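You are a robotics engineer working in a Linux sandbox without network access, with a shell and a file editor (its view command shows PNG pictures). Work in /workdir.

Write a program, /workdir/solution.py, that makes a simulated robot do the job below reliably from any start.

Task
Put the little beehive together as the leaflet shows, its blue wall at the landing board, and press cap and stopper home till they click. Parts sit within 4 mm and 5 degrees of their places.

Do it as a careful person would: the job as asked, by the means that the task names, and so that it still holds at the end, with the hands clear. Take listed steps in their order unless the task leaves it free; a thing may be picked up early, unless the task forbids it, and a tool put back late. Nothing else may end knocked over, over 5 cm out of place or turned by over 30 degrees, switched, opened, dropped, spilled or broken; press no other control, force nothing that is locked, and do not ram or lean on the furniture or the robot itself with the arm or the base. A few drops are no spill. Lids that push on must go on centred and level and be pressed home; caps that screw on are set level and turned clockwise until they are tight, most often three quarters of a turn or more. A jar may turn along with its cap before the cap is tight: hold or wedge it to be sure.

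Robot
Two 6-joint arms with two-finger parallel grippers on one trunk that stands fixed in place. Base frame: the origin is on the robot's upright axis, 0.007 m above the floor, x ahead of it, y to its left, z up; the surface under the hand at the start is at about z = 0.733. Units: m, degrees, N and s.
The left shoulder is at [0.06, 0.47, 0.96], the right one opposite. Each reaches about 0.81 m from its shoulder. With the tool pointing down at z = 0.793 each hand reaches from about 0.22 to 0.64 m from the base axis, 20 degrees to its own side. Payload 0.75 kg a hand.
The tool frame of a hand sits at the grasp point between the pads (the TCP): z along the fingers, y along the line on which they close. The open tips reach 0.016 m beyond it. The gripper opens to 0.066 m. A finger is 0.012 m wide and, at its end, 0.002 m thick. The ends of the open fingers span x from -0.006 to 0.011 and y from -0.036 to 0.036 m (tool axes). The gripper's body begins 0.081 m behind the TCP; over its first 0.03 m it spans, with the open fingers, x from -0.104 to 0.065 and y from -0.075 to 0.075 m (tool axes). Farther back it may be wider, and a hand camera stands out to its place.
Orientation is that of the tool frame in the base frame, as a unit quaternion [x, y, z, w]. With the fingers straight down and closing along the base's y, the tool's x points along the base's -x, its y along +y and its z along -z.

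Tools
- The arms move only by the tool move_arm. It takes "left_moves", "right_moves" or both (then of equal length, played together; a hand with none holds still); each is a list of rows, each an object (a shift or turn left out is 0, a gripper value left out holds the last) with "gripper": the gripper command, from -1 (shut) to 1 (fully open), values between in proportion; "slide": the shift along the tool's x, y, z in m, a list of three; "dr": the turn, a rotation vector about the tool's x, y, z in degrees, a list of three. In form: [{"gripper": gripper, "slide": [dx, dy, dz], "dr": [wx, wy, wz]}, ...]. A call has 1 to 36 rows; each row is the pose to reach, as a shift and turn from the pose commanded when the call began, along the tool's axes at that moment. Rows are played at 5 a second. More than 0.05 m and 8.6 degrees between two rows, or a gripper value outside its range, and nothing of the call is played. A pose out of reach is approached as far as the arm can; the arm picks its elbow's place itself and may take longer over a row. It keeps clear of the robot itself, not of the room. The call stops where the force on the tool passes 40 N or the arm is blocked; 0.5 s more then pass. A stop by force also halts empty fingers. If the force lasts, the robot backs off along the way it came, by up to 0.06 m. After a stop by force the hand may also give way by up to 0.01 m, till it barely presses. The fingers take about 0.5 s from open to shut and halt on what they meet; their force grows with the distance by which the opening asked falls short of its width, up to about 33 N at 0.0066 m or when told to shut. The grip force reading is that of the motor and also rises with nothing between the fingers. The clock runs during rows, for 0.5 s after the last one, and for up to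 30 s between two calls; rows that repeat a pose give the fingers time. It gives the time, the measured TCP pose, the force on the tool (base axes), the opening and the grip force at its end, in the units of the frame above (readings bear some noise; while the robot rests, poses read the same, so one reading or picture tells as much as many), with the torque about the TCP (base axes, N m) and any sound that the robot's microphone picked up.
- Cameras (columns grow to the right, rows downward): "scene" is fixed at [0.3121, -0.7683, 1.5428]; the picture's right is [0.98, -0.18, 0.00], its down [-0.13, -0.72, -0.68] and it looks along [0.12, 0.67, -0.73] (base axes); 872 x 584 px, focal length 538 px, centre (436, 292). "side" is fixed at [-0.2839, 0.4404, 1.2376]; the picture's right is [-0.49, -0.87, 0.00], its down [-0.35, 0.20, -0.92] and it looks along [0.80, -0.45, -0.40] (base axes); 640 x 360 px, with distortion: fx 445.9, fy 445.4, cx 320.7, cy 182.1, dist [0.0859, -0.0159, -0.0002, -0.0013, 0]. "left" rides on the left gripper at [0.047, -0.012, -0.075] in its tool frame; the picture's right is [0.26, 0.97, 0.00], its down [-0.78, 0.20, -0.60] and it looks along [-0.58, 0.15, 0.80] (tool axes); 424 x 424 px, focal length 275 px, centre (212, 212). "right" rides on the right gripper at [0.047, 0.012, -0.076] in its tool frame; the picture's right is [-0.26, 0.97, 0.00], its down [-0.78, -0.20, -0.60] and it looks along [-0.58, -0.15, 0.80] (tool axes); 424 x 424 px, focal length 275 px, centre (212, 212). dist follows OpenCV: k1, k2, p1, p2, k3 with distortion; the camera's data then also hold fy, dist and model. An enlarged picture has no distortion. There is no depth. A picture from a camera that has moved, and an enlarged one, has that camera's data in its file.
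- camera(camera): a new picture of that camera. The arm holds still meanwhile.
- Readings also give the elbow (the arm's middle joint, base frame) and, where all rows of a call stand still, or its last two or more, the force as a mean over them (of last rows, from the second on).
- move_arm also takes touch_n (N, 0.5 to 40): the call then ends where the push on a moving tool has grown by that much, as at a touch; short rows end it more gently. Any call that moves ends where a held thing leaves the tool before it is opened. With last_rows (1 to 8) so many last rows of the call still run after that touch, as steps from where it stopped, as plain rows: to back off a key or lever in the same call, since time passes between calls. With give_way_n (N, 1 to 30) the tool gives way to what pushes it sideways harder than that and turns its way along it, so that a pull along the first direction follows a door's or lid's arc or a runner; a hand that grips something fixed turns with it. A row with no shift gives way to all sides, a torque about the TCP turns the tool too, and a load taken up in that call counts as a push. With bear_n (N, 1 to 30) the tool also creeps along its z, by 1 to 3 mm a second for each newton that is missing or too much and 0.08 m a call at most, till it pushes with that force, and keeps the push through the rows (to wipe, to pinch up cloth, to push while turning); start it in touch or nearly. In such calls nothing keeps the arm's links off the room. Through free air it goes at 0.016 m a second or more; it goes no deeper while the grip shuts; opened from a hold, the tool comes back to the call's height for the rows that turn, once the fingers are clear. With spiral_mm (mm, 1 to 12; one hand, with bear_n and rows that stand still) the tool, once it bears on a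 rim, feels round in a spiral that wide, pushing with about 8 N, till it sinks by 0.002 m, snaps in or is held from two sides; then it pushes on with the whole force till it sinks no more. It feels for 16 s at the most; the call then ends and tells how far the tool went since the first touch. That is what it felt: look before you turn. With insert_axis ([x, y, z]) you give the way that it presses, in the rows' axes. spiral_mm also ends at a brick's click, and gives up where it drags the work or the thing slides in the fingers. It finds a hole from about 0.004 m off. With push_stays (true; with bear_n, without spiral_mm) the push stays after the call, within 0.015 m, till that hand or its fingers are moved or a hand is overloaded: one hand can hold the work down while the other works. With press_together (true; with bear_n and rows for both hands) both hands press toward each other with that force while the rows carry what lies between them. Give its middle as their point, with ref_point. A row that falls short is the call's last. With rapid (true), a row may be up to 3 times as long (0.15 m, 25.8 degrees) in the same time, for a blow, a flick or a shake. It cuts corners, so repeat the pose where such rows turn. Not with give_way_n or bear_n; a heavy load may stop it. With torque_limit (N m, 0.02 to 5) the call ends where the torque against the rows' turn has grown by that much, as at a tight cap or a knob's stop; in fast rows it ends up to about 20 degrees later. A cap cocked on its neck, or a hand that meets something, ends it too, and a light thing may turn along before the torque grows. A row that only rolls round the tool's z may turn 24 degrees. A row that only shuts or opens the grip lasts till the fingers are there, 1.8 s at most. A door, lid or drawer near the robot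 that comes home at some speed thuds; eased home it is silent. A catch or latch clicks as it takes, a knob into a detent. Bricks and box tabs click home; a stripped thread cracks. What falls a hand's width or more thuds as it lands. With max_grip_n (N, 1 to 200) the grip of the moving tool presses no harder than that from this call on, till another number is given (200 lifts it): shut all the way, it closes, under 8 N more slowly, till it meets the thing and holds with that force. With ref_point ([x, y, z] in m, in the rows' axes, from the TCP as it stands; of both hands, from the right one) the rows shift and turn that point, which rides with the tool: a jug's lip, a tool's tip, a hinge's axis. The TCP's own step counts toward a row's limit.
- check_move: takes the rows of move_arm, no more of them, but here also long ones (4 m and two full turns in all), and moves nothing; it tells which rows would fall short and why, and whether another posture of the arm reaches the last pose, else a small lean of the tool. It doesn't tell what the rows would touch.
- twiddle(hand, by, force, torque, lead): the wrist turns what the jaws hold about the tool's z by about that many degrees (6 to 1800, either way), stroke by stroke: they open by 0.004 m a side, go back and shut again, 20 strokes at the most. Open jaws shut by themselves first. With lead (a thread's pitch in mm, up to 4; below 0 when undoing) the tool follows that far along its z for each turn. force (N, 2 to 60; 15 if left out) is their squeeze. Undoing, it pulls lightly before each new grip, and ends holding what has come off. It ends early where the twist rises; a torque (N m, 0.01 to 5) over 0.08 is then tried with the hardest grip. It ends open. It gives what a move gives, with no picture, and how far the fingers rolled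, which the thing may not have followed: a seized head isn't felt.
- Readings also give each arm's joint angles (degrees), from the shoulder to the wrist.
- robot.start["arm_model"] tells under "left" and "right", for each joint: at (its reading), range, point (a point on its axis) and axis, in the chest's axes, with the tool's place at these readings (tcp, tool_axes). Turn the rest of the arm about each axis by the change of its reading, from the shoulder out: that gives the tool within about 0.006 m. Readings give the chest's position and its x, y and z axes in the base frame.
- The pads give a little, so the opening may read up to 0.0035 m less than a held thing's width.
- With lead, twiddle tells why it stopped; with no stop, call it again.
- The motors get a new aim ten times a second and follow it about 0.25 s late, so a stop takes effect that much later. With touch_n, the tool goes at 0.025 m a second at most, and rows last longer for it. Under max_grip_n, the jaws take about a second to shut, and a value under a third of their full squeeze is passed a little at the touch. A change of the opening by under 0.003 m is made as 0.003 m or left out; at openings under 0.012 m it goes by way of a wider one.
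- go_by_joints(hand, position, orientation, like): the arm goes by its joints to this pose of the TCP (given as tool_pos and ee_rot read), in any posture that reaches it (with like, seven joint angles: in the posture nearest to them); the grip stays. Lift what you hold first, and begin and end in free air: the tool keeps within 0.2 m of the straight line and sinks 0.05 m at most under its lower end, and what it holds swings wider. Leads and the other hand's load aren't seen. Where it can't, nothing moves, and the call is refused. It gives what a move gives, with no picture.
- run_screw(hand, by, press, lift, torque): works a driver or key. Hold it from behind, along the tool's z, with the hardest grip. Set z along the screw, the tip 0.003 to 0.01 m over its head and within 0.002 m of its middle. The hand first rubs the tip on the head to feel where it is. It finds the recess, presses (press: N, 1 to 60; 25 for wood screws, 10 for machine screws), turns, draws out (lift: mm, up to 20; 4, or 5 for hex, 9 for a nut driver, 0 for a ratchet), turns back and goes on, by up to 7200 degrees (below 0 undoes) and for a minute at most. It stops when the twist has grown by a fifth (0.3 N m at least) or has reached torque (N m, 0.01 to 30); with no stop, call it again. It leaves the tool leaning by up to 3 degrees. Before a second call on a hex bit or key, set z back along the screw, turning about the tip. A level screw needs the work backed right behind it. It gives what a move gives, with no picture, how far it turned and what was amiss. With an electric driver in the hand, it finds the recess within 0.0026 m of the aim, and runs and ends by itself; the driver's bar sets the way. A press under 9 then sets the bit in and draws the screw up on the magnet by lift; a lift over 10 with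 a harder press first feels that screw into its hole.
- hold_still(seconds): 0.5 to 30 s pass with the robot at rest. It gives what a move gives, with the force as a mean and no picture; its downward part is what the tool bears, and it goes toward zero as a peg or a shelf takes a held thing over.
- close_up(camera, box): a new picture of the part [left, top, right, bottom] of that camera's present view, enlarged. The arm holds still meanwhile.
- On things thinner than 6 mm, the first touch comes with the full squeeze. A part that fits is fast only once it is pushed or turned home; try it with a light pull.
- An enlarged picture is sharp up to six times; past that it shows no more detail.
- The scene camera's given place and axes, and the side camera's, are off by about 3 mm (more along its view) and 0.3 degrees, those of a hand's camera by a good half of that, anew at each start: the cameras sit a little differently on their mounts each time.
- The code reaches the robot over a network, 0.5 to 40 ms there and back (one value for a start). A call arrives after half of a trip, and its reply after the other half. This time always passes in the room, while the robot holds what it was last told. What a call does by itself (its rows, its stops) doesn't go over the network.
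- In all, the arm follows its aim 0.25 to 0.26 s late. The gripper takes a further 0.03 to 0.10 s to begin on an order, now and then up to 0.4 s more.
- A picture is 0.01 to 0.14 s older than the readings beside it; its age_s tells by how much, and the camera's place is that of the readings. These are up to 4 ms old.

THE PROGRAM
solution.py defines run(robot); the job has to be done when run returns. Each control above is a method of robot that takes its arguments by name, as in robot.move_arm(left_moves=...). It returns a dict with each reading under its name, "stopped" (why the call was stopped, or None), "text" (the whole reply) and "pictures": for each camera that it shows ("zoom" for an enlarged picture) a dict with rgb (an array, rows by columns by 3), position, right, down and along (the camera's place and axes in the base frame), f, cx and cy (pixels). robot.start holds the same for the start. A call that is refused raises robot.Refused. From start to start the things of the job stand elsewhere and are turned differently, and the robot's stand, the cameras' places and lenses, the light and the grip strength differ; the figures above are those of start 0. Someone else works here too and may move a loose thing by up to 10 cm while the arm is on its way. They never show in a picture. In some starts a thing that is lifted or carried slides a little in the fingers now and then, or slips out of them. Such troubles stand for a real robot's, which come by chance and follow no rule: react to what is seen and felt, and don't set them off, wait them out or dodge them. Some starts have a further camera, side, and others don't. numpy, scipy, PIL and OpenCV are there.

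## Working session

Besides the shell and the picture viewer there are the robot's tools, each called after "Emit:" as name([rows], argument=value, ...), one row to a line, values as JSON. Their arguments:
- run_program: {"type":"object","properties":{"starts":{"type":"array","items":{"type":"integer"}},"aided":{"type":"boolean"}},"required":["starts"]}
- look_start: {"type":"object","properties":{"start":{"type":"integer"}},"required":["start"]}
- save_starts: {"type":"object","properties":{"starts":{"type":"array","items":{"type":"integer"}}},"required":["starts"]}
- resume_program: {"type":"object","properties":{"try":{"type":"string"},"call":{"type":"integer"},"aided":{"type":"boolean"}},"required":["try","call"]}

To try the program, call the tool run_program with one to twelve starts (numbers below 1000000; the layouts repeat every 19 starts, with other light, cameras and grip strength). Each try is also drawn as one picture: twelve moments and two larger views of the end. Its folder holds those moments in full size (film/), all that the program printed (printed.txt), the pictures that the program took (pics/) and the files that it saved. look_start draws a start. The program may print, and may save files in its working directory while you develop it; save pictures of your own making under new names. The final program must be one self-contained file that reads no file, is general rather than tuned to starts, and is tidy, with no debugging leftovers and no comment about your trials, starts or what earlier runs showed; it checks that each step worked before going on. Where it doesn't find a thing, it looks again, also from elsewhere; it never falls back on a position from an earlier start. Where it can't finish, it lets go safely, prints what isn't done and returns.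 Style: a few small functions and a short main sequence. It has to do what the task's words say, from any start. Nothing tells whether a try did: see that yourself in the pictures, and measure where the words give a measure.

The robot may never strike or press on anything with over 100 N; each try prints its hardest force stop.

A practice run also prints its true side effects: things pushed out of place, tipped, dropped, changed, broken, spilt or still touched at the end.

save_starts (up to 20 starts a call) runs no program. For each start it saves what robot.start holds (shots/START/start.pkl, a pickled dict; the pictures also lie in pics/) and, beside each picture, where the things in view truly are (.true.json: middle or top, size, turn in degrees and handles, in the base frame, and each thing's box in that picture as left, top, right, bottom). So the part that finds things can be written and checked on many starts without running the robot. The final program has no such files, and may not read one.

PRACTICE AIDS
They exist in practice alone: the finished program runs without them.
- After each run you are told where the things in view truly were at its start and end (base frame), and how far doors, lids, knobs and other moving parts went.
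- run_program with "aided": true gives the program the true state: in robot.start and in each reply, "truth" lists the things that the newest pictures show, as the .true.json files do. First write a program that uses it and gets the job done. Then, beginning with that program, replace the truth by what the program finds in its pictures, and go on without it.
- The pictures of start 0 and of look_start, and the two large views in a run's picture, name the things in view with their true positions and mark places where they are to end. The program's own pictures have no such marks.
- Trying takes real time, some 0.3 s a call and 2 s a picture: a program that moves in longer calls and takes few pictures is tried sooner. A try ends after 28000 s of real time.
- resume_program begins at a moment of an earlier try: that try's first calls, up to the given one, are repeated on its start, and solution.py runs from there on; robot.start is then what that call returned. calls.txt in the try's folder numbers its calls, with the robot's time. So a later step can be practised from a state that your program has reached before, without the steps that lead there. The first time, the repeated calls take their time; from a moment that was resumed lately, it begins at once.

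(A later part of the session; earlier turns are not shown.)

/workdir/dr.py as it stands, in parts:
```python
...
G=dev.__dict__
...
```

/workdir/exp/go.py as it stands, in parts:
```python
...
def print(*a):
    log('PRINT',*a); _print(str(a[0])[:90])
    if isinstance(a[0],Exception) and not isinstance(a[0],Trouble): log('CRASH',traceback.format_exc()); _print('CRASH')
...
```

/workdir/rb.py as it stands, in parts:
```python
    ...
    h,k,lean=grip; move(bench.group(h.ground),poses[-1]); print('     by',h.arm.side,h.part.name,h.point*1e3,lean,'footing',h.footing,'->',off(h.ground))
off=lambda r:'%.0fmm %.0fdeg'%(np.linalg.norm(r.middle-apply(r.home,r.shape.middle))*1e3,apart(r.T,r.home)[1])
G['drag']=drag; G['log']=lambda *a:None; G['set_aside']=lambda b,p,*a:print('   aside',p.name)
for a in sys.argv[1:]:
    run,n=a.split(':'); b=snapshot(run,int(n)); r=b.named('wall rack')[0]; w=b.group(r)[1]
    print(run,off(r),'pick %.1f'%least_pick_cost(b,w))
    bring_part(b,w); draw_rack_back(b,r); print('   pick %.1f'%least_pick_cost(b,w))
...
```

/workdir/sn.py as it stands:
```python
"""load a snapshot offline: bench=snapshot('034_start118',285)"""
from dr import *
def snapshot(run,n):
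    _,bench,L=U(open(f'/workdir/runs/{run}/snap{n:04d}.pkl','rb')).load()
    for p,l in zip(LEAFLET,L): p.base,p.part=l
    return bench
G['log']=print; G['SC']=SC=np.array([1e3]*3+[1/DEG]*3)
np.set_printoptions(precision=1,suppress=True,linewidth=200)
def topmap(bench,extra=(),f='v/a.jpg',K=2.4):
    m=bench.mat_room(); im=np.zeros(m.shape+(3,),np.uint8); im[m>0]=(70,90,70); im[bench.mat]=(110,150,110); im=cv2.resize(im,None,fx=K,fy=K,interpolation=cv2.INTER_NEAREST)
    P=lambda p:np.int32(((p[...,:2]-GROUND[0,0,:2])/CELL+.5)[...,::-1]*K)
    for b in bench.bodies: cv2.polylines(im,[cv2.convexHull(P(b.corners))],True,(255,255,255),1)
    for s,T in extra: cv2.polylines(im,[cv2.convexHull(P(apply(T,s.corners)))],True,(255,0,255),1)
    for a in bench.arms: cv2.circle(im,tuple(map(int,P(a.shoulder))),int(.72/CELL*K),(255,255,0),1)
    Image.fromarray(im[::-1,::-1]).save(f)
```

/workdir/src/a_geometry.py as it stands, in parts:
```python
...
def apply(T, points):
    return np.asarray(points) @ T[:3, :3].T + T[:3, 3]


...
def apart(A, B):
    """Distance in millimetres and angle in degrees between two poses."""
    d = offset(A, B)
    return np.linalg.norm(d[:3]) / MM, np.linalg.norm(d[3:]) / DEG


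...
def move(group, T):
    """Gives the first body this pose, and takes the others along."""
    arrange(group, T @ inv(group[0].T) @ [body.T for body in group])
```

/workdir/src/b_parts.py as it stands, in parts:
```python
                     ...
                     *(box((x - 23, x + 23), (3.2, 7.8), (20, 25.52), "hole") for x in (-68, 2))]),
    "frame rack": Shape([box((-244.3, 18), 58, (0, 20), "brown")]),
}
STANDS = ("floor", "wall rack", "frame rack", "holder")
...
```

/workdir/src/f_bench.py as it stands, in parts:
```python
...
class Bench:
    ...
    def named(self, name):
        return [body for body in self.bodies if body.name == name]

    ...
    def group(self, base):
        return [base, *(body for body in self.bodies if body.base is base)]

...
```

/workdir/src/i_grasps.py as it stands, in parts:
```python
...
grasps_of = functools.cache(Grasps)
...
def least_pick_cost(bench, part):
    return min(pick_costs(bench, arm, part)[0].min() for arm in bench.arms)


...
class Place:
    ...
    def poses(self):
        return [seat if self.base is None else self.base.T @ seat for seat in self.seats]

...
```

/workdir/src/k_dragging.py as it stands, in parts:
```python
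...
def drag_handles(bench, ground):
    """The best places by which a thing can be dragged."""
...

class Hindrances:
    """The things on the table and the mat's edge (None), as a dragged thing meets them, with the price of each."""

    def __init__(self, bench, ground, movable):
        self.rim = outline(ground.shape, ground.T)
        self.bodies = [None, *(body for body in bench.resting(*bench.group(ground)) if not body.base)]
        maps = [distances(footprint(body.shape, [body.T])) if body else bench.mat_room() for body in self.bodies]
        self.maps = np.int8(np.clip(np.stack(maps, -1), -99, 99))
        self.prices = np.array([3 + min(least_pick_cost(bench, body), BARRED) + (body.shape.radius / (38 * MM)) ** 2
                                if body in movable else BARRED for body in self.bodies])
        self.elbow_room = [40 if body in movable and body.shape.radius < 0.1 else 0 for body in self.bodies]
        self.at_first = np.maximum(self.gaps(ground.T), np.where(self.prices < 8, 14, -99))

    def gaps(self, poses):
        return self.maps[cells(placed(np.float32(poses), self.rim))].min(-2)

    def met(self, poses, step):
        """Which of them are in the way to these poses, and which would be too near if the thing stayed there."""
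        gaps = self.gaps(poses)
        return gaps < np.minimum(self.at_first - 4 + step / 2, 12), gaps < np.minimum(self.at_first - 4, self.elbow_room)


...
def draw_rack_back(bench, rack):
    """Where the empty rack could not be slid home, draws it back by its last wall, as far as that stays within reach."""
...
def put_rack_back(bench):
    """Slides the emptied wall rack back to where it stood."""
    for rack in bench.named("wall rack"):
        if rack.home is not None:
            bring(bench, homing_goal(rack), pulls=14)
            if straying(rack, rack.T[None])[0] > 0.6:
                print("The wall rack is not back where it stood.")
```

```bash
cd /workdir && cat src/i_grasps.py && export OMP_NUM_THREADS=1 OPENBLAS_NUM_THREADS=1 && cat > /tmp/e.py <<'E'
from sn import *
run,n=sys.argv[1].split(':'); b=snapshot(run,int(n)); r=b.named('wall rack')[0]
print([(h.arm.side,h.part.name,h.point*1e3,h.costs.min()) for h in drag_handles(b,r)])
b.bodies=[x for x in b.bodies if x.name in STANDS]
for h in drag_handles(b,r): print(h.arm.side,h.point*1e3,h.costs.min(),len(h.costs))
g=grasps_of('wall rack')
for p in np.unique(g.at[:,:3,3],axis=0):
    w=apply(r.T,p); print(p*1e3,w*1e3,[round(np.linalg.norm((w-a.shoulder)[:2])*1e3) for a in b.arms], 'home',[round(np.linalg.norm((apply(r.home,p)-a.shoulder)[:2])*1e3) for a in b.arms])
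E
PYTHONPATH=$PYTHONPATH:/workdir timeout 550 python3 /tmp/e.py 069_start185:755
```

```text
# ---------------------------------------------------------------- choosing grasps

LIFT, HOVER = 24, 12
HAND_OVER_COST = 3.0
CLOSING = {"x": [turn("z", 90)], "y": [np.eye(4)], "z": [turn("x", 90)], "round": [turn("z", a) for a in range(0, 180, 30)]}


class Grasps:
    """All the ways to pinch a shape: tool poses in its frame, with the widths between the fingers."""

    def __init__(self, name):
        options = [(shift(*point) @ axes, turn("y", tilt) @ turn("z", flip) @ shift(*-PINCH), width, price)
                   for pinches, price in ((PINCHES, 0), (SHALLOW_PINCHES, 4))
                   for axis, width, points in pinches.get(name, ()) for point in points for axes in CLOSING[axis]
                   for tilt in range(0, 360, 15) for flip in (0, 180)]
        at, tool, width, price = map(np.array, zip(*options))
        self.model = Body(name, SHAPES[name], np.eye(4))
        free = self.fits(at @ tool, width)
        self.at, self.tool, self.width, self.price = at[free], tool[free], width[free], price[free]
        self.T = self.at @ self.tool

    def fits(self, tools, widths):
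        return room(placed(tools, hand_balls(widths + 4)), [self.model]) > 0.4 * MM

    def askew(self, degrees):
        """The same grasps with the fingers leaning against the faces that they pinch."""
        tools = self.tool.copy()
        tools[:, 1, 3] -= 6 * MM * tools[:, 2, 2] * np.sin(degrees * DEG)
        return self.at @ turn("x", degrees) @ tools

    @functools.cache
    def spans(self, degrees):
        """The widths that leaning fingers have to get round; infinite where they would reach too deep."""
        spans = np.full(len(self.T), np.inf)
        for extra in range(15, -1, -3):
            spans = np.where(self.fits(self.askew(degrees), self.width + extra), self.width + extra, spans)
        return np.where((self.width > 0) | (degrees == 0), spans, np.inf)

    def beside(self, hold, width):
        """The cost of each grasp as a second one, while another hand has this hold."""
        coarse = np.r_[0, 1, 5, 8, 11, 13:22, 22, 23, 27, 30, 33, 35:len(hand_balls(0))]
        if not hasattr(self, "balls"):
            self.balls = placed(self.T, hand_balls(self.width + 12)[:, coarse]).astype(np.float32)
        gap = room_between(placed(hold, hand_balls(width + 12)[coarse]).astype(np.float32), self.balls) / MM
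        facing = np.maximum(-self.T[:, :3, 2] @ hold[:3, 2], 0)
        return np.where(gap > 6, (np.maximum(18 - gap, 0) / 9) ** 2 + 2 * facing ** 2 + self.price, np.inf)

    def slippage_cost(self, hold):
        """The cost of a hold for having crept away from the places that are good to pinch."""
        away = np.linalg.norm(self.at[:, :3, 3] - apply(hold, PINCH * MM), axis=1).min() / MM
        return min(0.5 * max(away - 3, 0) ** 2, 12)

    def pairs(self):
        return np.array([self.beside(T, width) for T, width in zip(self.T, self.width)])


grasps_of = functools.cache(Grasps)


def twist_cost(part, holds, tools):
    """How hard its weight twists a part between the fingers."""
    lever = (inv(holds) @ np.r_[part.shape.centre, 1])[..., :3] - PINCH * MM
    torque = np.cross(lever, tools[..., 2, :3]) * HEFT.get(part.name, 0.15)
    return ((torque / [0.12, 0.05, 0.12]) ** 2).sum(-1)


def miss_cost(part):
    """The cost of each grasp for being like one that has failed on this part."""
    holds = grasps_of(part.name).T
    return sum(5 * np.exp(-(((holds - miss) * [1.5, 1.5, 1.5, 40]) ** 2).sum((1, 2))) for miss in part.misses)


def nearness_cost(balls, bodies):
    """The cost of each set of balls for coming near the bodies."""
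    spare = room(balls * [1, 1, 1, 1.1], bodies, 8 * MM) / MM
    return np.where(spare > -1.5, ((8 - spare) / 4.5) ** 2, np.inf)


def tightness(bench, arm, part, tools, gaps, lifted=False):
    """The cost of stacks of tool poses (way point, grasp): for strain, and for coming near other things."""
    q = backward(arm.shoulder, tools)
    cost = strain(q).max(0) + np.where(np.ptp(q, axis=0).max(1) < 80 * DEG, 0, np.inf)
    k = np.nonzero(np.isfinite(cost))[0]
    if len(k):
        cost[k] += burden(arm.shoulder, q[:, k], lifted * HEFT.get(part.name, 0)).max(0)
        hands = hand_balls(gaps[k])
        balls = np.array([arm_balls(arm.shoulder, postures[k], hands) for postures in q])
        cost[k] += (nearness_cost(balls, bench.obstacles(part)) + np.interp(bench.overhang(balls), (0.02, 0.1), (0, 2))).max(0)
    return cost


def leans(part):
    """By how much the fingers may lean against the faces that they pinch, each with its cost."""
    if racked(part):  # a wall that is cocked in its pocket would lift the rack along
        return [(degrees, (degrees / 10) ** 2) for degrees in sorted(range(-21, 22, 3), key=abs) if abs(lean_of(part) + degrees) < 10.5]
    most = 35 if part.name in ("wall rack", "roof") else 10 if part.T[2, 2] > 0.99 else 25
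    return [(degrees, (degrees / 8) ** 2) for degrees in sorted(range(-most, most + 1, 5), key=abs)]


def pick_costs(bench, arm, part, lift=LIFT, options=None):
    """For each grasp the cost of taking the part with it, and by how much the fingers have to lean."""
    grasps = grasps_of(part.name)
    cost, lean = np.full(len(grasps.T), np.inf), np.zeros(len(grasps.T))
    for degrees, price in options or leans(part):
        k = np.nonzero((cost > price + 2) & (grasps.spans(degrees) < 60))[0]
        tools = part.T @ grasps.askew(degrees)[k]
        way = np.array([tools, tools @ shift(z=-20), tools @ shift(z=-50), shift(z=lift) @ tools])
        new = tightness(bench, arm, part, way, grasps.spans(degrees)[k] + 8, lift > 0) + price
        new += twist_cost(part, grasps.T[k], tools) * (lift > 0) + 0.5 * (1 + tools[:, 2, 2])
        lean[k], cost[k] = np.where(new < cost[k], degrees, lean[k]), np.minimum(new, cost[k])
    return cost + grasps.price + miss_cost(part), lean


def least_pick_cost(bench, part):
    return min(pick_costs(bench, arm, part)[0].min() for arm in bench.arms)


def face_arms(bench, part):
    """Takes a round part that is hard to get at as turned the way that suits its grasps best."""
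    if PINCHES[part.name][0][0] == "round" and not part.base and least_pick_cost(bench, part) > 3:
        found = []
        for part.T in [part.T @ turn("z", degrees) for degrees in range(0, 90, 6)]:
            found.append((least_pick_cost(bench, part), part.T))
        part.T = min(found, key=first)[1]


def slant_cost(part, holds, seat):
    """How ill these holds suit pushing the part straight down into its seat."""
    tools = seat @ holds
    aside = (tools @ np.r_[PINCH * MM, 1])[:, :2] - apply(seat, part.shape.middle)[:2]
    blind = ("slide" in part.name) & ((holds @ np.r_[LENS * MM, 1])[:, 1] > -20 * MM)  # the wall would hide the rails
    return 6 * (1 + tools[:, 2, 2]) + (aside ** 2).sum(1) / (25 * MM) ** 2 + twist_cost(part, holds, tools) + 7 * blind


def place_costs(bench, arm, part, place, holds, widths):
    """For each hold the cost of setting the part in its place, and the best of the place's equal seats."""
    costs = []
    for seat in place.poses():
        tools = shift(z=place.drop) @ seat @ holds
        cost = slant_cost(part, holds, seat) * (1 if place.base else 0.2)
        k = np.nonzero(cost < 12)[0]
        rise = place.entry - place.drop
        way = np.array([tools, tools @ shift(z=-30), shift(z=rise / 2) @ tools, shift(z=rise + HOVER) @ tools,
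                        shift(z=place.entry + HOVER) @ seat @ place.stand_off @ holds])
        cost[cost >= 12] = np.inf
        cost[k] += tightness(bench, arm, part, way[:, k], widths[k] + 5, True)
        costs.append(cost)
    return np.min(costs, 0), np.argmin(costs, 0)


def onward_costs(bench, part, place, hand_overs):
    """For each arm and grasp the cost of getting the part to its place with at most so many hand-overs."""
    grasps = grasps_of(part.name)
    direct = {arm: place_costs(bench, arm, part, place, grasps.T, grasps.width)[0] for arm in bench.arms}
    costs = direct
    for _ in range(hand_overs):
        costs = {arm: np.minimum(direct[arm], HAND_OVER_COST + (grasps.pairs + costs[bench.other(arm)]).min(1))
                 for arm in bench.arms}
    return costs


def hand_attitudes(tilts, step):
    """Attitudes of a tool that leans from straight down by these angles, to all sides and rolled all round."""
    return np.array([turn("z", yaw) @ turn("y", 180 - tilt) @ turn("z", roll - yaw)
                     for tilt in tilts for yaw in range(0, 360, step if tilt else 360) for roll in range(0, 360, step)])


@functools.cache
def meeting_poses():
    """Poses of a tool between the shoulders, high over the table."""
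    attitudes = hand_attitudes((0, 22, 45, 68, 90), 30)
    return np.vstack([pose(position) @ attitudes for position in grid((0.33, 0.42, 0.5), (-0.1, 0, 0.1), (0.98, 1.08))])


def plan_meeting(bench, giver, onward):
    """The taker's best grasp for a hand-over, with the pose at which the giver holds the part out."""
    part, taker = giver.held, bench.other(giver)
    grasps, best = grasps_of(part.name), (np.inf, None, None)
    giving = strain(backward(giver.shoulder, meeting_poses())) + twist_cost(part, giver.hold, meeting_poses())
    middles = meeting_poses() @ inv(giver.hold) @ np.r_[part.shape.middle, 1]
    giving += np.interp(bench.mat_room()[cells(middles)], (0, 80), (2.5, 0)) + 3 * np.maximum(middles[:, 2] - 0.9, 0)
    tools, giving = meeting_poses()[giving < 6], giving[giving < 6]
    costs = grasps.beside(giver.hold, giver.gap) + onward + miss_cost(part)
    for k in np.argsort(costs)[:40]:
        if costs[k] + 0.5 >= best[0]:
            break
        takes = tools @ inv(giver.hold) @ grasps.T[k]
        q = backward(taker.shoulder, np.array([takes, takes @ shift(z=-55)]))
        total = costs[k] + giving + strain(q).max(0) + twist_cost(part, grasps.T[k], takes)
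        total += 0.3 * strain(backward(giver.shoulder, tools @ shift(z=-45))) + 99 * (np.ptp(q, axis=0).max(1) > 1)
        few = np.argsort(total)[:12]
        a = giver.balls(backward(giver.shoulder, tools[few]))
        b = taker.balls(q[0, few], grasps.width[k])
        free = (room(np.hstack([a, b]), bench.obstacles()) > 0.03) & (room_between(a[:, -12:], b[:, -12:]) > 0.03)
        for j in few[free][:1]:
            best = min(best, (total[j], k, tools[j]), key=first)
    if best[0] > 90:
        part.misses.append(giver.hold)
        raise Trouble(f"the {part.name} cannot be passed to the other hand")
    return best[1:]


class Place:
    """Where a part goes: one of several equal seats, on the hive's floor or on the table.

    Heights over the seat (mm): at entry the part reaches the hive, at mouth the fit gets close, at drop it is let go.
    """

    def __init__(self, name, seats, entry, mouth=0, drop=0, clicks=False):
        self.name, self.seats, self.entry, self.mouth, self.drop, self.clicks = name, seats, entry, mouth, drop, clicks
        slide = "slide" in name  # a slide comes down well clear of its wall, and then with its foot along it
        self.stand_off, self.lean = shift(y=-14 * slide), shift(y=0.6 * slide) @ turn("x", 1.5 * slide)
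        self.base, self.part = None, None  # the floor that it is on, and the part that has been set in it
        corners = SHAPES[name].corners
        self.feet = corners[np.abs(corners[:, 2] / MM - (76.4 if name in ("feeder", "frame") else 0)) < 1]

    def poses(self):
        return [seat if self.base is None else self.base.T @ seat for seat in self.seats]

    def holds(self, part):
        """Whether the part sits in one of the seats; a round one may be turned any way, and the slab is loose in its feeder."""
        axes, slack = slice(2 if len(self.seats) > 2 else 0, 3), (9 if self.name == "slab" else 3.8) * MM
        return any(np.linalg.norm(apply(seat, part.shape.middle) - part.middle) < slack
                   and (apply(part.T, self.feet) - apply(seat, self.feet))[:, 2].max() < 1.1 * slack
                   and np.linalg.norm((seat - part.T)[:3, axes], axis=0).max() < 4.8 * DEG for seat in self.poses())


def ways(count, seat):
    return [seat @ turn("z", 360 * k / count) for k in range(count)]


FRONT, BACK = shift(0, -63, 30), shift(0, 63, 30) @ turn("z", 180)
LEAFLET = [
    Place("white wall", [BACK], 105, 105), Place("blue wall", [FRONT], 105, 105),
    *(Place("end wall", ways(2, shift(x, 0, 30) @ turn("z", 90)), 105, 105) for x in (-101, 101)),
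    Place("yellow slide", [FRONT @ shift(y=-5.5)], 48, 48, drop=28),
    Place("green slide", [BACK @ shift(y=-5.5)], 48, 48, drop=28),
    Place("feeder", ways(2, shift(70, 0, 40.4)), 95, 18.6),
    Place("slab", ways(2, shift(70, 0, 43.4)), 82, 82, drop=18),
    *(Place("frame", ways(2, shift(x, 0, 40.4)), 95, 18.6) for x in (-70, 35, -35, 0)),
    Place("crown board", [shift(0, 0, 125.4)], 10, 10),
    Place("cage", ways(12, shift(-17.5, 0, 78.6)), 52, 52),
    Place("stopper", ways(12, shift(70, 0, 125.4)), 4.7, 4.7, clicks=True),
    Place("cap", ways(12, shift(-17.5, 0, 141)), 8, 8, clicks=True),
    Place("roof", ways(2, shift(0, 0, 122.5)), 32.5, 12.5),
]
[('left', 'end wall', array([-41.2, -86.5,  94.8]), np.float64(0.5983643923349233)), ('left', 'end wall', array([-43.1, -87. ,  76.8]), np.float64(2.8380500730901765)), ('left', 'end wall', array([-21.2, -86.6,  94.9]), np.float64(3.20312489754018)), ('left', 'end wall', array([-41.2, -86.5,  94.8]), np.float64(0.5983643923349233)), ('left', 'end wall', array([-43.1, -87. ,  76.8]), np.float64(2.8380500730901765)), ('left', 'end wall', array([-21.2, -86.6,  94.9]), np.float64(3.20312489754018))]
left [-118.  -75.    8.] 0.5102120369889828 154
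left [-118.  -19.    8.] 1.191753758430002 160
left [-118.   37.    8.] 2.2050192717606354 154
left [ -70. -116.    8.] 2.5447494296030087 153
[-118.  -75.    8.] [595.5  87.3 745.4] [663, 772] home [636, 943]
[-118.  -19.    8.] [640.2 121.1 745.4] [681, 828] home [689, 981]
[-118.   37.    8.] [684.8 154.9 745.4] [703, 883] home [742, 1020]
[ -70. -116.    8.] [591.8  24.3 745.4] [699, 726] home [619, 880]
[-70.  78.   8.] [746.5 141.4 745.4] [764, 919] home [796, 1017]
[-68.   0.  25.] [685.5  92.7 762.4] [734, 841] home [725, 958]
[-40.  -98.7  11. ] [623.7  10.8 748.4] [732, 740] home [648, 869]
[-30.  -88.2  25. ] [638.1   9.2 762.4] [744, 750] home [662, 869]
[-30.  -46.3  25. ] [671.5  34.5 762.4] [755, 792] home [699, 899]
[   0. -116.    8.] [634.1 -31.5 745.4] [767, 722] home [653, 828]
[  0.  -98.7  11. ] [647.9 -21.1 748.4] [771, 739] home [668, 840]
[ 0. 78.  8.] [788.7  85.6 745.4] [827, 916] home [824, 973]
[ 30.  -88.2  25. ] [674.3 -38.6 762.4] [803, 750] home [693, 827]
[ 30.  -46.3  25. ] [707.7 -13.4 762.4] [813, 792] home [728, 858]
[ 40.  -98.7  11. ] [672.  -53.  748.4] [810, 740] home [690, 812]
[68.  0. 25.] [767.6 -15.7 762.4] [863, 840] home [788, 869]
[  70. -116.    8.] [676.3 -87.3 745.4] [836, 725] home [693, 779]
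[70. 78.  8.] [831.   29.8 745.4] [892, 918] home [856, 931]
[118. -75.   8.] [ 738.  -100.8  745.4] [891, 772] home [755, 779]
[118. -19.   8.] [782.6 -67.  745.4] [905, 827] home [800, 824]
[118.  37.   8.] [827.3 -33.2 745.4] [922, 882] home [846, 870]
```

```bash
cd /workdir && export OMP_NUM_THREADS=1 OPENBLAS_NUM_THREADS=1 && cat > /tmp/e.py <<'E'
from sn import *
def drag(bench,grip,poses):
    h,k,lean=grip; move(bench.group(h.ground),poses[-1]); print('     by',h.arm.side,h.part.name,h.point*1e3,lean,'footing',h.footing,'->',off(h.ground))
off=lambda r:'%.0fmm %.0fdeg'%(np.linalg.norm(r.middle-apply(r.home,r.shape.middle))*1e3,apart(r.T,r.home)[1])
G['drag']=drag; G['log']=lambda *a:None; G['set_aside']=lambda b,p,*a:print('   aside',p.name)
H=G['Hindrances']; init=H.__init__
for bonus in ((0,0),(0,12),(6,20),(40,40)):
  def i2(self,*a):
    init(self,*a)
    self.maps=np.int8(np.clip(self.maps+np.array([bonus[0] if b is None else bonus[1]*(b.name in ('frame rack','holder')) for b in self.bodies]),-99,99)); self.at_first=np.maximum(self.gaps(a[1].T), np.where(self.prices < 8, 14, -99))
  H.__init__=i2
  run,n=sys.argv[1].split(':'); b=snapshot(run,int(n)); r=b.named('wall rack')[0]; w=b.group(r)[1]
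  print(run,bonus,off(r),'pick %.1f'%least_pick_cost(b,w))
  draw_rack_back(b,r); print('   pick %.1f'%least_pick_cost(b,w))
  b.bodies=[x for x in b.bodies if x.name in STANDS]; put_rack_back(b)
E
(PYTHONPATH=$PYTHONPATH:/workdir timeout 550 python3 /tmp/e.py 069_start185:755 > /tmp/o1 2>&1 &  PYTHONPATH=$PYTHONPATH:/workdir timeout 550 python3 /tmp/e.py 069_start201:810 > /tmp/o2 2>&1; wait); cat /tmp/o1 /tmp/o2;  grep -n "drag plan\|DRAGGED\|stage" runs/069_start185/log.txt | cut -c1-200 | tail -22; echo;  grep -n "drag plan\|DRAGGED\|stage" runs/069_start201/log.txt | cut -c1-200 | tail -52
```

```text
069_start185 (0, 0) 116mm 36deg pick 1.7
   pick 1.7
The wall rack is not back where it stood.
069_start185 (0, 12) 116mm 36deg pick 1.7
   pick 1.7
The wall rack is not back where it stood.
069_start185 (6, 20) 116mm 36deg pick 1.7
   pick 1.7
The wall rack is not back where it stood.
069_start185 (40, 40) 116mm 36deg pick 1.7
   pick 1.7
The wall rack is not back where it stood.
069_start201 (0, 0) 236mm 6deg pick 0.3
     by right wall rack [118. -19.   8.] 0 footing 0.09 -> 207mm 9deg
     by right end wall [ 42.  -46.1  78. ] 10 footing 0.09 -> 136mm 9deg
   pick 2.7
     by left wall rack [-30.  -88.2  25. ] 0 footing 0.09 -> 88mm 27deg
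     by left wall rack [118. -19.   8.] 0 footing 0.09 -> 51mm 28deg
The wall rack is not back where it stood.
069_start201 (0, 12) 236mm 6deg pick 0.3
     by right wall rack [118. -19.   8.] 0 footing 0.09 -> 192mm 5deg
     by right wall rack [118. -19.   8.] 0 footing 0.09 -> 134mm 2deg
   pick 1.6
     by left wall rack [-30.  -88.2  25. ] 0 footing 0.09 -> 96mm 10deg
     by left wall rack [118. -75.   8.] 0 footing 0.09 -> 38mm 21deg
     by left wall rack [ 30.  -88.2  25. ] 0 footing 0.09 -> 33mm 19deg
069_start201 (6, 20) 236mm 6deg pick 0.3
     by right end wall [ 42.  -46.1  78. ] -9 footing 0.09 -> 148mm 26deg
   pick 1.5
     by left wall rack [-30.  -46.3  25. ] 0 footing 0.09 -> 107mm 29deg
     by left wall rack [118. -19.   8.] 0 footing 0.09 -> 79mm 29deg
The wall rack is not back where it stood.
069_start201 (40, 40) 236mm 6deg pick 0.3
     by right end wall [ 42.  -46.1  78. ] -9 footing 0.09 -> 153mm 30deg
     by right end wall [ 40.  -46.1  96. ] -24 footing 0.09 -> 137mm 38deg
     by left end wall [ 42.  -46.1  78. ] 18 footing 0.09 -> 59mm 61deg
   pick 0.5
The wall rack is not back where it stood.
69:[134 232]    stage [-16.3 -44.9   0. ] went [-13.2 -44.3   1.7] footing 0.12 crept [ 0.5 -0.   3.4]
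73:[142 241]    stage [-29.3 -35.2   0. ] went [-29.4 -34.8   2.4] footing 0.12 crept [-1.3 -0.5  0.4]
76:[151 249]    DRAGGED [-2.9  0.5 -0.4  0.   0.   6. ]
129:[296 414]    stage [  5.2 -30.5  14.1] went [  4.9 -32.   14.5] footing 0.115 crept [-1.2  0.   1.3]
133:[305 429]    stage [-21.6 -32.8   3.2] went [-27.  -23.9   5. ] footing 0.115 crept [-0.9  0.   1.1]
137:[314 444]    stage [-26.3 -39.9   2. ] went [-28.1 -35.1   2.6] footing 0.115 crept [-0.4 -0.   0.8]
141:[323 458]    stage [-28.7 -37.7  -0.5] went [-29.7 -36.4   0.1] footing 0.115 crept [ 0.1 -0.1  0.3]
145:[332 473]    stage [-30.7 -31.4  -2.9] went [-30.1 -32.4  -2.8] footing 0.115 crept [ 0.6 -0.1 -0.2]
149:[341 487]    stage [-33.7 -19.1  -6.7] went [-33.8 -23.2  -7.2] footing 0.115 crept [ 1.5  0.  -0.7]
153:[350 501]    stage [-20.2  12.  -11.4] went [-20.7  12.9 -10.8] footing 0.115 crept [ 1.6  0.  -1.1]
156:[359 512]    DRAGGED [-2.3  3.9 -0.3  0.   0.   2.4]
157:[359 515]    drag plan floor merit 26.0 from 67.3 [-6.6  4.1 -3.7] 1 of 1 try 0 61156 []
166:[380 540]    stage [-6.5  4.3 -3.6] went [-9.2  4.6 -4.3] footing 0.115 crept [ 1.1  0.  -1. ]
169:[389 549]    DRAGGED [-2.8  0.4 -0.   0.   0.  -0.7]
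170:[389 552]    drag plan wall rack merit 16.5 from 159.0 [ -47.4 -137.1   47.4] 5 of 14 try 3 5062 ['cage']
190:[449 636]    stage [  1.9 -22.7   7.1] went [  4.9 -24.7   2.3] footing 0.09 crept [ 0.7 -2.2  1. ]
194:[457 664]    stage [  1.1 -32.   11. ] went [ -0.3 -33.8   6.1] footing 0.09 crept [ 3.1 -2.1  3.9]
197:[465 682]    DRAGGED [-0.1 -0.6  0.6  0.   0.  -4.8]
198:[465 684]    drag plan wall rack merit 15.2 from 151.4 [-46.6 -63.   41.3] 10 of 10 try 3 12763 []
207:[484 725]    stage [-13.2 -21.6  18.4] went [-20.  -24.5  16. ] footing 0.09 crept [ 8.1 -0.8  2.5]
211:[493 754]    stage [  3.9 -18.5  14.9] went [ -0.1 -25.9  14. ] footing 0.09 crept [ 9.1 -1.1  6.1]
215:[507 784]    DRAGGED [ 25.   13.3  -0.2   0.    0.  -12. ]

46:[92 161]    drag plan wall rack merit 13.3 from 232.9 [-157.9 -163.4   20.7] 19 of 19 try 1 3048 ['green slide']
47:[92 168]    drag plan floor merit 15.9 from 682.9 [-174.2 -183.9   20.6] 19 of 19 try 0 67428 ['roof', 'yellow slide']
78:[179 253]    stage [-30.  -35.2  10. ] went [-35.1 -29.9  11. ] footing 0.115 crept [ 0.2  0.2 -0.3]
82:[188 267]    stage [-25.  -31.4   6.1] went [-27.2 -27.8   7. ] footing 0.115 crept [ 0.8  0.  -0.4]
86:[197 282]    stage [-23.6 -33.7   5.1] went [-25.3 -32.9   5.5] footing 0.115 crept [ 1.4 -0.  -0.8]
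89:[206 292]    DRAGGED [86.6 93.  -0.3  0.   0.   3. ]
90:[206 296]    drag plan floor merit 15.9 from 141.9 [ -86.5 -110.2    1.5] 11 of 11 try 0 75481 []
99:[227 324]    stage [  2.2 -16.7   6.7] went [  0.7 -17.7   7.1] footing 0.115 crept [-0.1 -0.4 -0.8]
103:[236 339]    stage [-24.6 -32.5   0.3] went [-28.7 -30.5   1. ] footing 0.115 crept [-0.1 -0.7 -0.8]
107:[245 352]    stage [-27.9 -32.5  -1.2] went [-30.5 -32.3  -0.2] footing 0.115 crept [-0.  -1.2 -0.7]
111:[254 366]    stage [-31.4 -26.1  -4.2] went [-31.9 -26.8  -4.3] footing 0.115 crept [-0.1 -1.9 -0.5]
114:[263 374]    DRAGGED [-3.7  2.5 -0.3  0.   0.   2.1]
115:[263 378]    drag plan wall rack merit 13.6 from 236.0 [-156.6 -174.    21.2] 19 of 19 try 1 3321 ['green slide']
135:[314 456]    stage [-29.  -40.8   5. ] went [-10.6 -26.1   6.5] footing 0.22499999999999998 crept [ 7.5 -3.9 12.7]
139:[327 478]    DRAGGED [147.1 148.5  -1.    0.    0.  -14.6]
140:[327 480]    drag plan wall rack merit 15.8 from 227.1 [-153.  -146.    19.8] 18 of 18 try 8 4127 []
149:[345 521]    stage [ -7.4 -36.    3.2] went [  0.2 -29.3   0.6] footing 0.22499999999999998 crept [ 0.3 -1.6  2.9]
153:[354 549]    stage [-26.5 -37.3   4.5] went [-26.2 -37.9   1. ] footing 0.22499999999999998 crept [ 3.5 -3.2  5.7]
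157:[363 580]    stage [-31.9 -29.    4.2] went [-21.  -22.8   0.7] footing 0.22499999999999998 crept [ 3.4 -7.   5.4]
161:[372 609]    stage [-37.6 -38.3   5.3] went [-34.8 -38.8   4. ] footing 0.22499999999999998 crept [ 5.7 -9.6  8. ]
186:[437 716]    drag plan wall rack merit 8.4 from 52.8 [ -53.7 -104.7  -10.1] 9 of 9 try 0 45084 []
187:[437 719]    drag plan floor merit 15.9 from 27.2 [-16.1 -23.8   1.7] 2 of 2 try 0 76852 []
196:[458 749]    stage [-16.5 -23.7   1.6] went [-23.  -22.3   3.4] footing 0.115 crept [-0.1 -1.  -1.7]
199:[467 758]    DRAGGED [-6.3  1.3 -0.   0.   0.   1.7]
200:[467 761]    drag plan wall rack merit 10.9 from 52.9 [-34.9 -74.   -8.9] 5 of 6 try 2 20027 []
209:[492 809]    stage [-16.2 -23.3  -5.4] went [-13.5 -25.4  -4.6] footing 0.09 crept [ 2.1 -0.4  1.3]
213:[501 837]    stage [-13.6 -38.2  -0.8] went [-15.6 -36.   -0.6] footing 0.09 crept [2.3 0.2 1.4]
216:[510 861]    DRAGGED [-3.2  2.5 -0.4  0.   0.   0.5]
703:[1792 2571]    drag plan wall rack merit 67.7 from 116.5 [  8.1 109.5 -31. ] 10 of 10 try 6 21031 []
712:[1816 2600]    stage [  3.4  36.6 -13. ] went [ 4.3 21.  -6.7] footing 0.09 crept [-1.7  4.4  9.4]
716:[1825 2615]    stage [  5.7  50.  -14.3] went [10.5 28.2 -5.5] footing 0.09 crept [-3.8  1.5  8.7]
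720:[1833 2625]    stage [  3.5  61.8 -11.9] went [ 6.5 45.7 -7.1] footing 0.09 crept [-4.  -0.5  7.1]
723:[1842 2634]    DRAGGED [ 17.2 -13.5   0.3   0.    0.   11. ]
724:[1842 2635]    drag plan wall rack merit 55.0 from 68.9 [ 10.4  26.  -10.6] 3 of 3 try 16 9444 []
733:[1862 2655]    stage [11.4 25.  -9.8] went [ 8.3 -0.5 -1.8] footing 0.09 crept [-3.9  3.3  4.5]
736:[1871 2663]    DRAGGED [  1.7 -27.1  -0.    0.    0.    7.8]
737:[1871 2664]    drag plan wall rack merit 51.3 from 65.9 [ 6.  31.3 -8.9] 3 of 3 try 1 9303 []
```

```bash
cd /workdir && cp old/src_ctx18b/*.py src/ && cat build.py && timeout 500 ./mk 2 5; python3 build.py && wc solution.py && grep -n "log(\|pickle\|open(\|truth\|start [0-9]\|TODO\|SC\b" solution.py; python3 -m pyflakes solution.py 2>&1 | head; head -40 solution.py
```

```text
"""plain: final build (log lines stripped); with extra files: dev build"""
import glob,sys,re
def source(extra=None,main=True):
    fs=[f for f in sorted(glob.glob('/workdir/src/*.py'))]
    return '\n\n'.join(open(f).read().rstrip('\n')+'\n' for f in fs+(extra or []))
if __name__=='__main__':
    s=source(sys.argv[1:])
    if not sys.argv[1:]: s=re.sub(r'(?m)^ +log\(.*\n','',s)
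    open('/workdir/solution.py','w').write(s)
missing []
missing []
  2878  19593 153130 solution.py
194:COLOURS = {  # brightness against the mat, log(red / green), log(blue / green), and their spreads
322:    r, g, b = np.moveaxis(np.log(np.asarray(rgb, np.float32) + 10), -1, 0)
506:        return trust * np.log(0.1 + pull(steps, width).max(1)).sum(1) - 0.5 * ((current + steps) ** 2).sum(1)
826:            rows = int(abs(np.log(ordered[2] / last[2])) / 0.08) + 1  # a stretched elbow that bends fast reads as a blow
1290:    presence = np.exp(np.log(blur(paints, 0.4) + 0.01) @ sizes / sizes.sum()) * np.minimum(blur(paints[..., 0], 1), 0.25)
1344:            paints, flat = np.log(view.paints(pixels) + 0.06).reshape(-1, len(PAINTS)), pixels.reshape(-1, 2)
2755:    change = np.random.default_rng(bench.urgency).uniform(0, 4 * np.log(bench.urgency), len(plans))  # after a failure, another place
python3.13: No module named pyflakes
"""Assembles the little beehive with two arms.

Every part is known as a few convex solids. Their edges are fitted to the pictures, which tells
where the parts and the hands truly are; grasps and ways are planned on the same solids.
"""
import copy
import functools
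import itertools
import operator
import re

import cv2
import numpy as np
from scipy.spatial import ConvexHull
from scipy.spatial.transform import Rotation

MM = 0.001
DEG = np.pi / 180
UP = np.array([0.0, 0.0, 1.0])
first, inv = operator.itemgetter(0), np.linalg.inv


class Trouble(Exception):
    """A step did not work out."""


# ---------------------------------------------------------------- poses

def pose(position=(0, 0, 0), rotation=None):
    T = np.eye(4)
    T[:3, 3] = position
    if rotation is not None:
        T[:3, :3] = rotation
    return T


def shift(x=0.0, y=0.0, z=0.0):
    """A translation given in millimetres."""
    return pose(np.array([x, y, z], float) * MM)
```

Emit:
run_program(starts=[202,203,204,205,206,207])

```text
start 202: the program ran to its end; ended at 1320 s after 1575 calls; force stops 0; side effects: none; picture: runs/070_start202/film.png
truly, at the start (base frame, m): hive floor middle [0.524, -0.162, 0.8], turned -85.0 degrees; blue front wall middle [0.576, 0.139, 0.791], turned -74.0 degrees; white back wall middle [0.624, 0.152, 0.791], turned -74.0 degrees; end wall middle [0.531, 0.126, 0.791], turned -74.0 degrees; end wall middle [0.491, 0.114, 0.791], turned -74.0 degrees; yellow entrance slide middle [0.496, -0.353, 0.736], turned -59.0 degrees; green vent slide middle [0.379, -0.085, 0.736], turned -67.0 degrees; comb frame middle [0.362, 0.234, 0.781], turned -103.0 degrees; comb frame middle [0.352, 0.191, 0.781], turned -103.0 degrees; comb frame middle [0.342, 0.148, 0.781], turned -103.0 degrees; comb frame middle [0.332, 0.106, 0.781], turned -103.0 degrees; black feeder middle [0.322, 0.06, 0.781], turned -103.0 degrees; sugar slab middle [0.311, 0.015, 0.777], turned -103.0 degrees; crown board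 middle [0.287, -0.439, 0.744], turned -93.0 degrees; queen cage middle [0.325, -0.29, 0.768], turned 40.0 degrees; hive roof middle [0.546, -0.553, 0.767], turned 12.0 degrees
truly, at the end (base frame, m): hive floor middle [0.488, -0.307, 0.8], turned -122.0 degrees; blue front wall middle [0.447, -0.28, 0.815], turned -122.0 degrees; white back wall middle [0.553, -0.348, 0.815], turned 58.0 degrees; end wall middle [0.553, -0.229, 0.815], turned 148.0 degrees; end wall middle [0.445, -0.399, 0.815], turned -32.0 degrees; yellow entrance slide middle [0.434, -0.272, 0.803], turned -122.0 degrees; green vent slide middle [0.566, -0.356, 0.803], turned 58.0 degrees; comb frame middle [0.539, -0.255, 0.815], turned -122.0 degrees; comb frame middle [0.482, -0.344, 0.815], turned 58.0 degrees; comb frame middle [0.519, -0.284, 0.815], turned 58.0 degrees; comb frame middle [0.501, -0.315, 0.815], turned -122.0 degrees; black feeder middle [0.462, -0.373, 0.815], turned -122.0 degrees; sugar slab middle [0.46, -0.374, 0.815], turned -122.0 degrees; crown board middle [0.5, -0.315, 0.869], turned -122.0 degrees; queen cage middle [0.509, -0.3, 0.846], turned 23.0 degrees; hive roof middle [0.499, -0.314, 0.89], turned 58.0 degrees
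the roof is not where it was
the yellow slide has shifted in the fingers
the frame has shifted in the fingers
the frame has shifted in the fingers
stopped in row 20 (right hand): the held thing left the tool; the commanded pose is now the measured one
The hive is put together.

start 203: the program ran to its end; ended at 1280 s after 1544 calls; force stops 0; side effects: none; picture: runs/070_start203/film.png
truly, at the start (base frame, m): hive floor middle [0.608, -0.1, 0.802], turned 110.0 degrees; blue front wall middle [0.566, 0.188, 0.793], turned -84.0 degrees; white back wall middle [0.616, 0.193, 0.793], turned -84.0 degrees; end wall middle [0.521, 0.183, 0.793], turned -84.0 degrees; end wall middle [0.479, 0.178, 0.793], turned -84.0 degrees; yellow entrance slide middle [0.434, -0.065, 0.738], turned -170.0 degrees; green vent slide middle [0.36, -0.264, 0.738], turned 95.0 degrees; comb frame middle [0.353, 0.257, 0.783], turned -82.0 degrees; comb frame middle [0.359, 0.213, 0.783], turned -82.0 degrees; comb frame middle [0.366, 0.17, 0.783], turned -82.0 degrees; comb frame middle [0.372, 0.126, 0.783], turned -82.0 degrees; black feeder middle [0.378, 0.364, 0.777], turned 147.0 degrees; sugar slab middle [0.385, 0.034, 0.779], turned -82.0 degrees; crown board middle [0.432, -0.435, 0.746], turned -96.0 degrees; queen cage middle [0.598, -0.31, 0.77], turned -78.0 degrees; hive roof middle [0.646, -0.494, 0.769], turned 95.0 degrees
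truly, at the end (base frame, m): hive floor middle [0.517, -0.215, 0.802], turned 86.0 degrees; blue front wall middle [0.566, -0.219, 0.817], turned 86.0 degrees; white back wall middle [0.441, -0.209, 0.817], turned -94.0 degrees; end wall middle [0.496, -0.315, 0.817], turned -4.0 degrees; end wall middle [0.511, -0.113, 0.817], turned 176.0 degrees; yellow entrance slide middle [0.581, -0.22, 0.805], turned 86.0 degrees; green vent slide middle [0.426, -0.208, 0.805], turned -94.0 degrees; comb frame middle [0.503, -0.214, 0.817], turned -94.0 degrees; comb frame middle [0.501, -0.249, 0.817], turned 86.0 degrees; comb frame middle [0.506, -0.179, 0.817], turned 86.0 degrees; comb frame middle [0.499, -0.284, 0.817], turned -94.0 degrees; black feeder middle [0.51, -0.144, 0.817], turned 86.0 degrees; sugar slab middle [0.51, -0.144, 0.817], turned -95.0 degrees; crown board middle [0.504, -0.214, 0.871], turned 86.0 degrees; queen cage middle [0.504, -0.231, 0.848], turned -97.0 degrees; hive roof middle [0.504, -0.213, 0.892], turned -94.0 degrees
The hive is put together.

start 204: the program ran to its end; ended at 1825 s after 1958 calls; force stops 0; side effects: none; picture: runs/070_start204/film.png
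truly, at the start (base frame, m): hive floor middle [0.691, -0.15, 0.812], turned 179.0 degrees; blue front wall middle [0.732, 0.138, 0.803], turned -89.0 degrees; white back wall middle [0.782, 0.139, 0.803], turned -89.0 degrees; end wall middle [0.686, 0.138, 0.803], turned -89.0 degrees; end wall middle [0.645, 0.137, 0.803], turned -89.0 degrees; yellow entrance slide middle [0.575, -0.33, 0.748], turned 131.0 degrees; green vent slide middle [0.509, -0.107, 0.753], turned -100.0 degrees; comb frame middle [0.55, 0.292, 0.793], turned -102.0 degrees; comb frame middle [0.542, 0.249, 0.793], turned -102.0 degrees; comb frame middle [0.533, 0.206, 0.793], turned -102.0 degrees; comb frame middle [0.524, 0.163, 0.793], turned -102.0 degrees; black feeder middle [0.515, 0.117, 0.793], turned -102.0 degrees; sugar slab middle [0.506, 0.072, 0.788], turned -102.0 degrees; crown board middle [0.492, -0.545, 0.756], turned 98.0 degrees; queen cage middle [0.498, -0.199, 0.779], turned 1.0 degrees; hive roof middle [0.718, -0.456, 0.778], turned -96.0 degrees
truly, at the end (base frame, m): hive floor middle [0.526, -0.31, 0.812], turned 176.0 degrees; blue front wall middle [0.53, -0.26, 0.827], turned 176.0 degrees; white back wall middle [0.522, -0.386, 0.827], turned -4.0 degrees; end wall middle [0.627, -0.329, 0.827], turned 86.0 degrees; end wall middle [0.425, -0.316, 0.827], turned -94.0 degrees; yellow entrance slide middle [0.531, -0.246, 0.814], turned 176.0 degrees; green vent slide middle [0.52, -0.4, 0.814], turned -4.0 degrees; comb frame middle [0.596, -0.327, 0.827], turned 176.0 degrees; comb frame middle [0.491, -0.32, 0.827], turned -4.0 degrees; comb frame middle [0.561, -0.324, 0.827], turned -4.0 degrees; comb frame middle [0.526, -0.323, 0.827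], turned -4.0 degrees; black feeder middle [0.456, -0.317, 0.827], turned -4.0 degrees; sugar slab middle [0.456, -0.317, 0.826], turned -4.0 degrees; crown board middle [0.525, -0.323, 0.881], turned 176.0 degrees; queen cage middle [0.543, -0.324, 0.857], turned 72.0 degrees; hive roof middle [0.526, -0.323, 0.901], turned -4.0 degrees
the wall rack is not where it was
The hive is put together.

start 205: the program ran to its end; ended at 1186 s after 1395 calls; force stops 0; side effects: none; picture: runs/070_start205/film.png
truly, at the start (base frame, m): hive floor middle [0.537, -0.2, 0.8], turned -105.0 degrees; blue front wall middle [0.632, 0.06, 0.791], turned -120.0 degrees; white back wall middle [0.676, 0.036, 0.791], turned -120.0 degrees; end wall middle [0.592, 0.083, 0.791], turned -120.0 degrees; end wall middle [0.555, 0.104, 0.791], turned -120.0 degrees; yellow entrance slide middle [0.296, -0.054, 0.735], turned -57.0 degrees; green vent slide middle [0.483, -0.434, 0.735], turned 89.0 degrees; comb frame middle [0.453, 0.218, 0.781], turned -104.0 degrees; comb frame middle [0.443, 0.175, 0.781], turned -104.0 degrees; comb frame middle [0.432, 0.133, 0.781], turned -104.0 degrees; comb frame middle [0.422, 0.09, 0.781], turned -104.0 degrees; black feeder middle [0.41, 0.044, 0.781], turned -104.0 degrees; sugar slab middle [0.399, 0.0, 0.776], turned -104.0 degrees; crown board middle [0.275, -0.494, 0.744], turned -103.0 degrees; queen cage middle [0.551, -0.374, 0.767], turned -74.0 degrees; hive roof middle [0.496, -0.596, 0.766], turned -14.0 degrees
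truly, at the end (base frame, m): hive floor middle [0.443, -0.226, 0.8], turned -131.0 degrees; blue front wall middle [0.406, -0.193, 0.815], turned -131.0 degrees; white back wall middle [0.501, -0.276, 0.815], turned 49.0 degrees; end wall middle [0.52, -0.159, 0.815], turned 139.0 degrees; end wall middle [0.387, -0.312, 0.815], turned -41.0 degrees; yellow entrance slide middle [0.395, -0.184, 0.802], turned -131.0 degrees; green vent slide middle [0.512, -0.286, 0.802], turned 49.0 degrees; comb frame middle [0.499, -0.182, 0.815], turned -131.0 degrees; comb frame middle [0.432, -0.261, 0.815], turned -131.0 degrees; comb frame middle [0.477, -0.209, 0.815], turned -132.0 degrees; comb frame middle [0.454, -0.234, 0.815], turned -131.0 degrees; black feeder middle [0.408, -0.288, 0.815], turned 49.0 degrees; sugar slab middle [0.409, -0.289, 0.814], turned -132.0 degrees; crown board middle [0.453, -0.234, 0.869], turned -131.0 degrees; queen cage middle [0.466, -0.221, 0.845], turned -69.0 degrees; hive roof middle [0.453, -0.235, 0.889], turned 49.0 degrees
the feeder has shifted in the fingers
The hive is put together.

start 206: the program ran to its end; ended at 1192 s after 1189 calls; force stops 0; side effects: none; picture: runs/070_start206/film.png
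truly, at the start (base frame, m): hive floor middle [0.546, -0.136, 0.8], turned -78.0 degrees; blue front wall middle [0.542, 0.175, 0.791], turned -86.0 degrees; white back wall middle [0.591, 0.179, 0.791], turned -86.0 degrees; end wall middle [0.496, 0.172, 0.791], turned -86.0 degrees; end wall middle [0.454, 0.169, 0.791], turned -86.0 degrees; yellow entrance slide middle [0.383, -0.053, 0.736], turned 112.0 degrees; green vent slide middle [0.395, -0.186, 0.736], turned 39.0 degrees; comb frame middle [0.355, 0.314, 0.781], turned -99.0 degrees; comb frame middle [0.348, 0.271, 0.781], turned -99.0 degrees; comb frame middle [0.341, 0.227, 0.781], turned -99.0 degrees; comb frame middle [0.334, 0.184, 0.781], turned -99.0 degrees; black feeder middle [0.326, 0.138, 0.781], turned -99.0 degrees; sugar slab middle [0.319, 0.092, 0.777], turned -99.0 degrees; crown board middle [0.291, -0.416, 0.744], turned -82.0 degrees; queen cage middle [0.384, 0.026, 0.768], turned -8.0 degrees; hive roof middle [0.496, -0.447, 0.767], turned -82.0 degrees
truly, at the end (base frame, m): hive floor middle [0.413, -0.203, 0.8], turned -93.0 degrees; blue front wall middle [0.363, -0.2, 0.815], turned -93.0 degrees; white back wall middle [0.489, -0.207, 0.815], turned 87.0 degrees; end wall middle [0.433, -0.102, 0.815], turned 177.0 degrees; end wall middle [0.42, -0.304, 0.815], turned -3.0 degrees; yellow entrance slide middle [0.349, -0.199, 0.802], turned -93.0 degrees; green vent slide middle [0.504, -0.207, 0.803], turned 87.0 degrees; comb frame middle [0.355, 0.315, 0.781], turned -99.0 degrees; comb frame middle [0.348, 0.272, 0.781], turned -99.0 degrees; comb frame middle [0.341, 0.229, 0.781], turned -99.0 degrees; comb frame middle [0.334, 0.185, 0.781], turned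 -99.0 degrees; black feeder middle [0.423, -0.273, 0.815], turned -93.0 degrees; sugar slab middle [0.48, -0.022, 0.74], turned -107.0 degrees; crown board middle [0.291, -0.416, 0.744], turned -82.0 degrees; queen cage middle [0.135, 0.129, 0.056], turned 108.0 degrees; hive roof middle [0.557, -0.52, 0.767], turned -66.0 degrees
stopped in row 7 (left hand): the held thing left the tool; the commanded pose is now the measured one
the left hand has met something
stopped in row 19 (right hand): the held thing left the tool; the commanded pose is now the measured one
the slab is out of reach
the slab is out of reach
the slab is out of reach
the slab is out of reach
the slab is out of reach
the slab is out of reach
the slab is out of reach
the slab is out of reach
the slab is out of reach
the slab is out of reach
the slab is out of reach
Not fitted: slab, frame, frame, frame, frame, crown board, cage, stopper, cap, roof

start 207: the program ran to its end; ended at 1396 s after 1695 calls; force stops 0; side effects: none; picture: runs/070_start207/film.png
truly, at the start (base frame, m): hive floor middle [0.569, -0.061, 0.817], turned 96.0 degrees; blue front wall middle [0.583, 0.246, 0.808], turned -106.0 degrees; white back wall middle [0.631, 0.232, 0.808], turned -106.0 degrees; end wall middle [0.539, 0.259, 0.808], turned -106.0 degrees; end wall middle [0.498, 0.27, 0.808], turned -106.0 degrees; yellow entrance slide middle [0.324, 0.1, 0.753], turned 98.0 degrees; green vent slide middle [0.437, -0.109, 0.753], turned 15.0 degrees; comb frame middle [0.35, 0.39, 0.798], turned -90.0 degrees; comb frame middle [0.35, 0.346, 0.798], turned -90.0 degrees; comb frame middle [0.35, 0.302, 0.798], turned -90.0 degrees; comb frame middle [0.351, 0.258, 0.798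], turned -90.0 degrees; black feeder middle [0.351, 0.211, 0.798], turned -90.0 degrees; sugar slab middle [0.351, 0.165, 0.794], turned -90.0 degrees; crown board middle [0.47, -0.367, 0.761], turned -92.0 degrees; queen cage middle [0.364, -0.115, 0.791], turned -87.0 degrees; hive roof middle [0.68, -0.37, 0.784], turned -177.0 degrees
truly, at the end (base frame, m): hive floor middle [0.455, -0.256, 0.817], turned 54.0 degrees; blue front wall middle [0.496, -0.284, 0.832], turned 54.0 degrees; white back wall middle [0.393, -0.211, 0.832], turned -126.0 degrees; end wall middle [0.385, -0.33, 0.832], turned -36.0 degrees; end wall middle [0.503, -0.166, 0.832], turned -36.0 degrees; yellow entrance slide middle [0.508, -0.293, 0.82], turned 54.0 degrees; green vent slide middle [0.382, -0.202, 0.82], turned -126.0 degrees; comb frame middle [0.445, -0.248, 0.832], turned -126.0 degrees; comb frame middle [0.424, -0.277, 0.832], turned 55.0 degrees; comb frame middle [0.464, -0.219, 0.832], turned 55.0 degrees; comb frame middle [0.403, -0.304, 0.832], turned -125.0 degrees; black feeder middle [0.485, -0.191, 0.832], turned 55.0 degrees; sugar slab middle [0.485, -0.192, 0.832], turned 55.0 degrees; crown board middle [0.444, -0.248, 0.886], turned 54.0 degrees; queen cage middle [0.435, -0.262, 0.863], turned -146.0 degrees; hive roof middle [0.445, -0.248, 0.907], turned -126.0 degrees
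The hive is put together.
```

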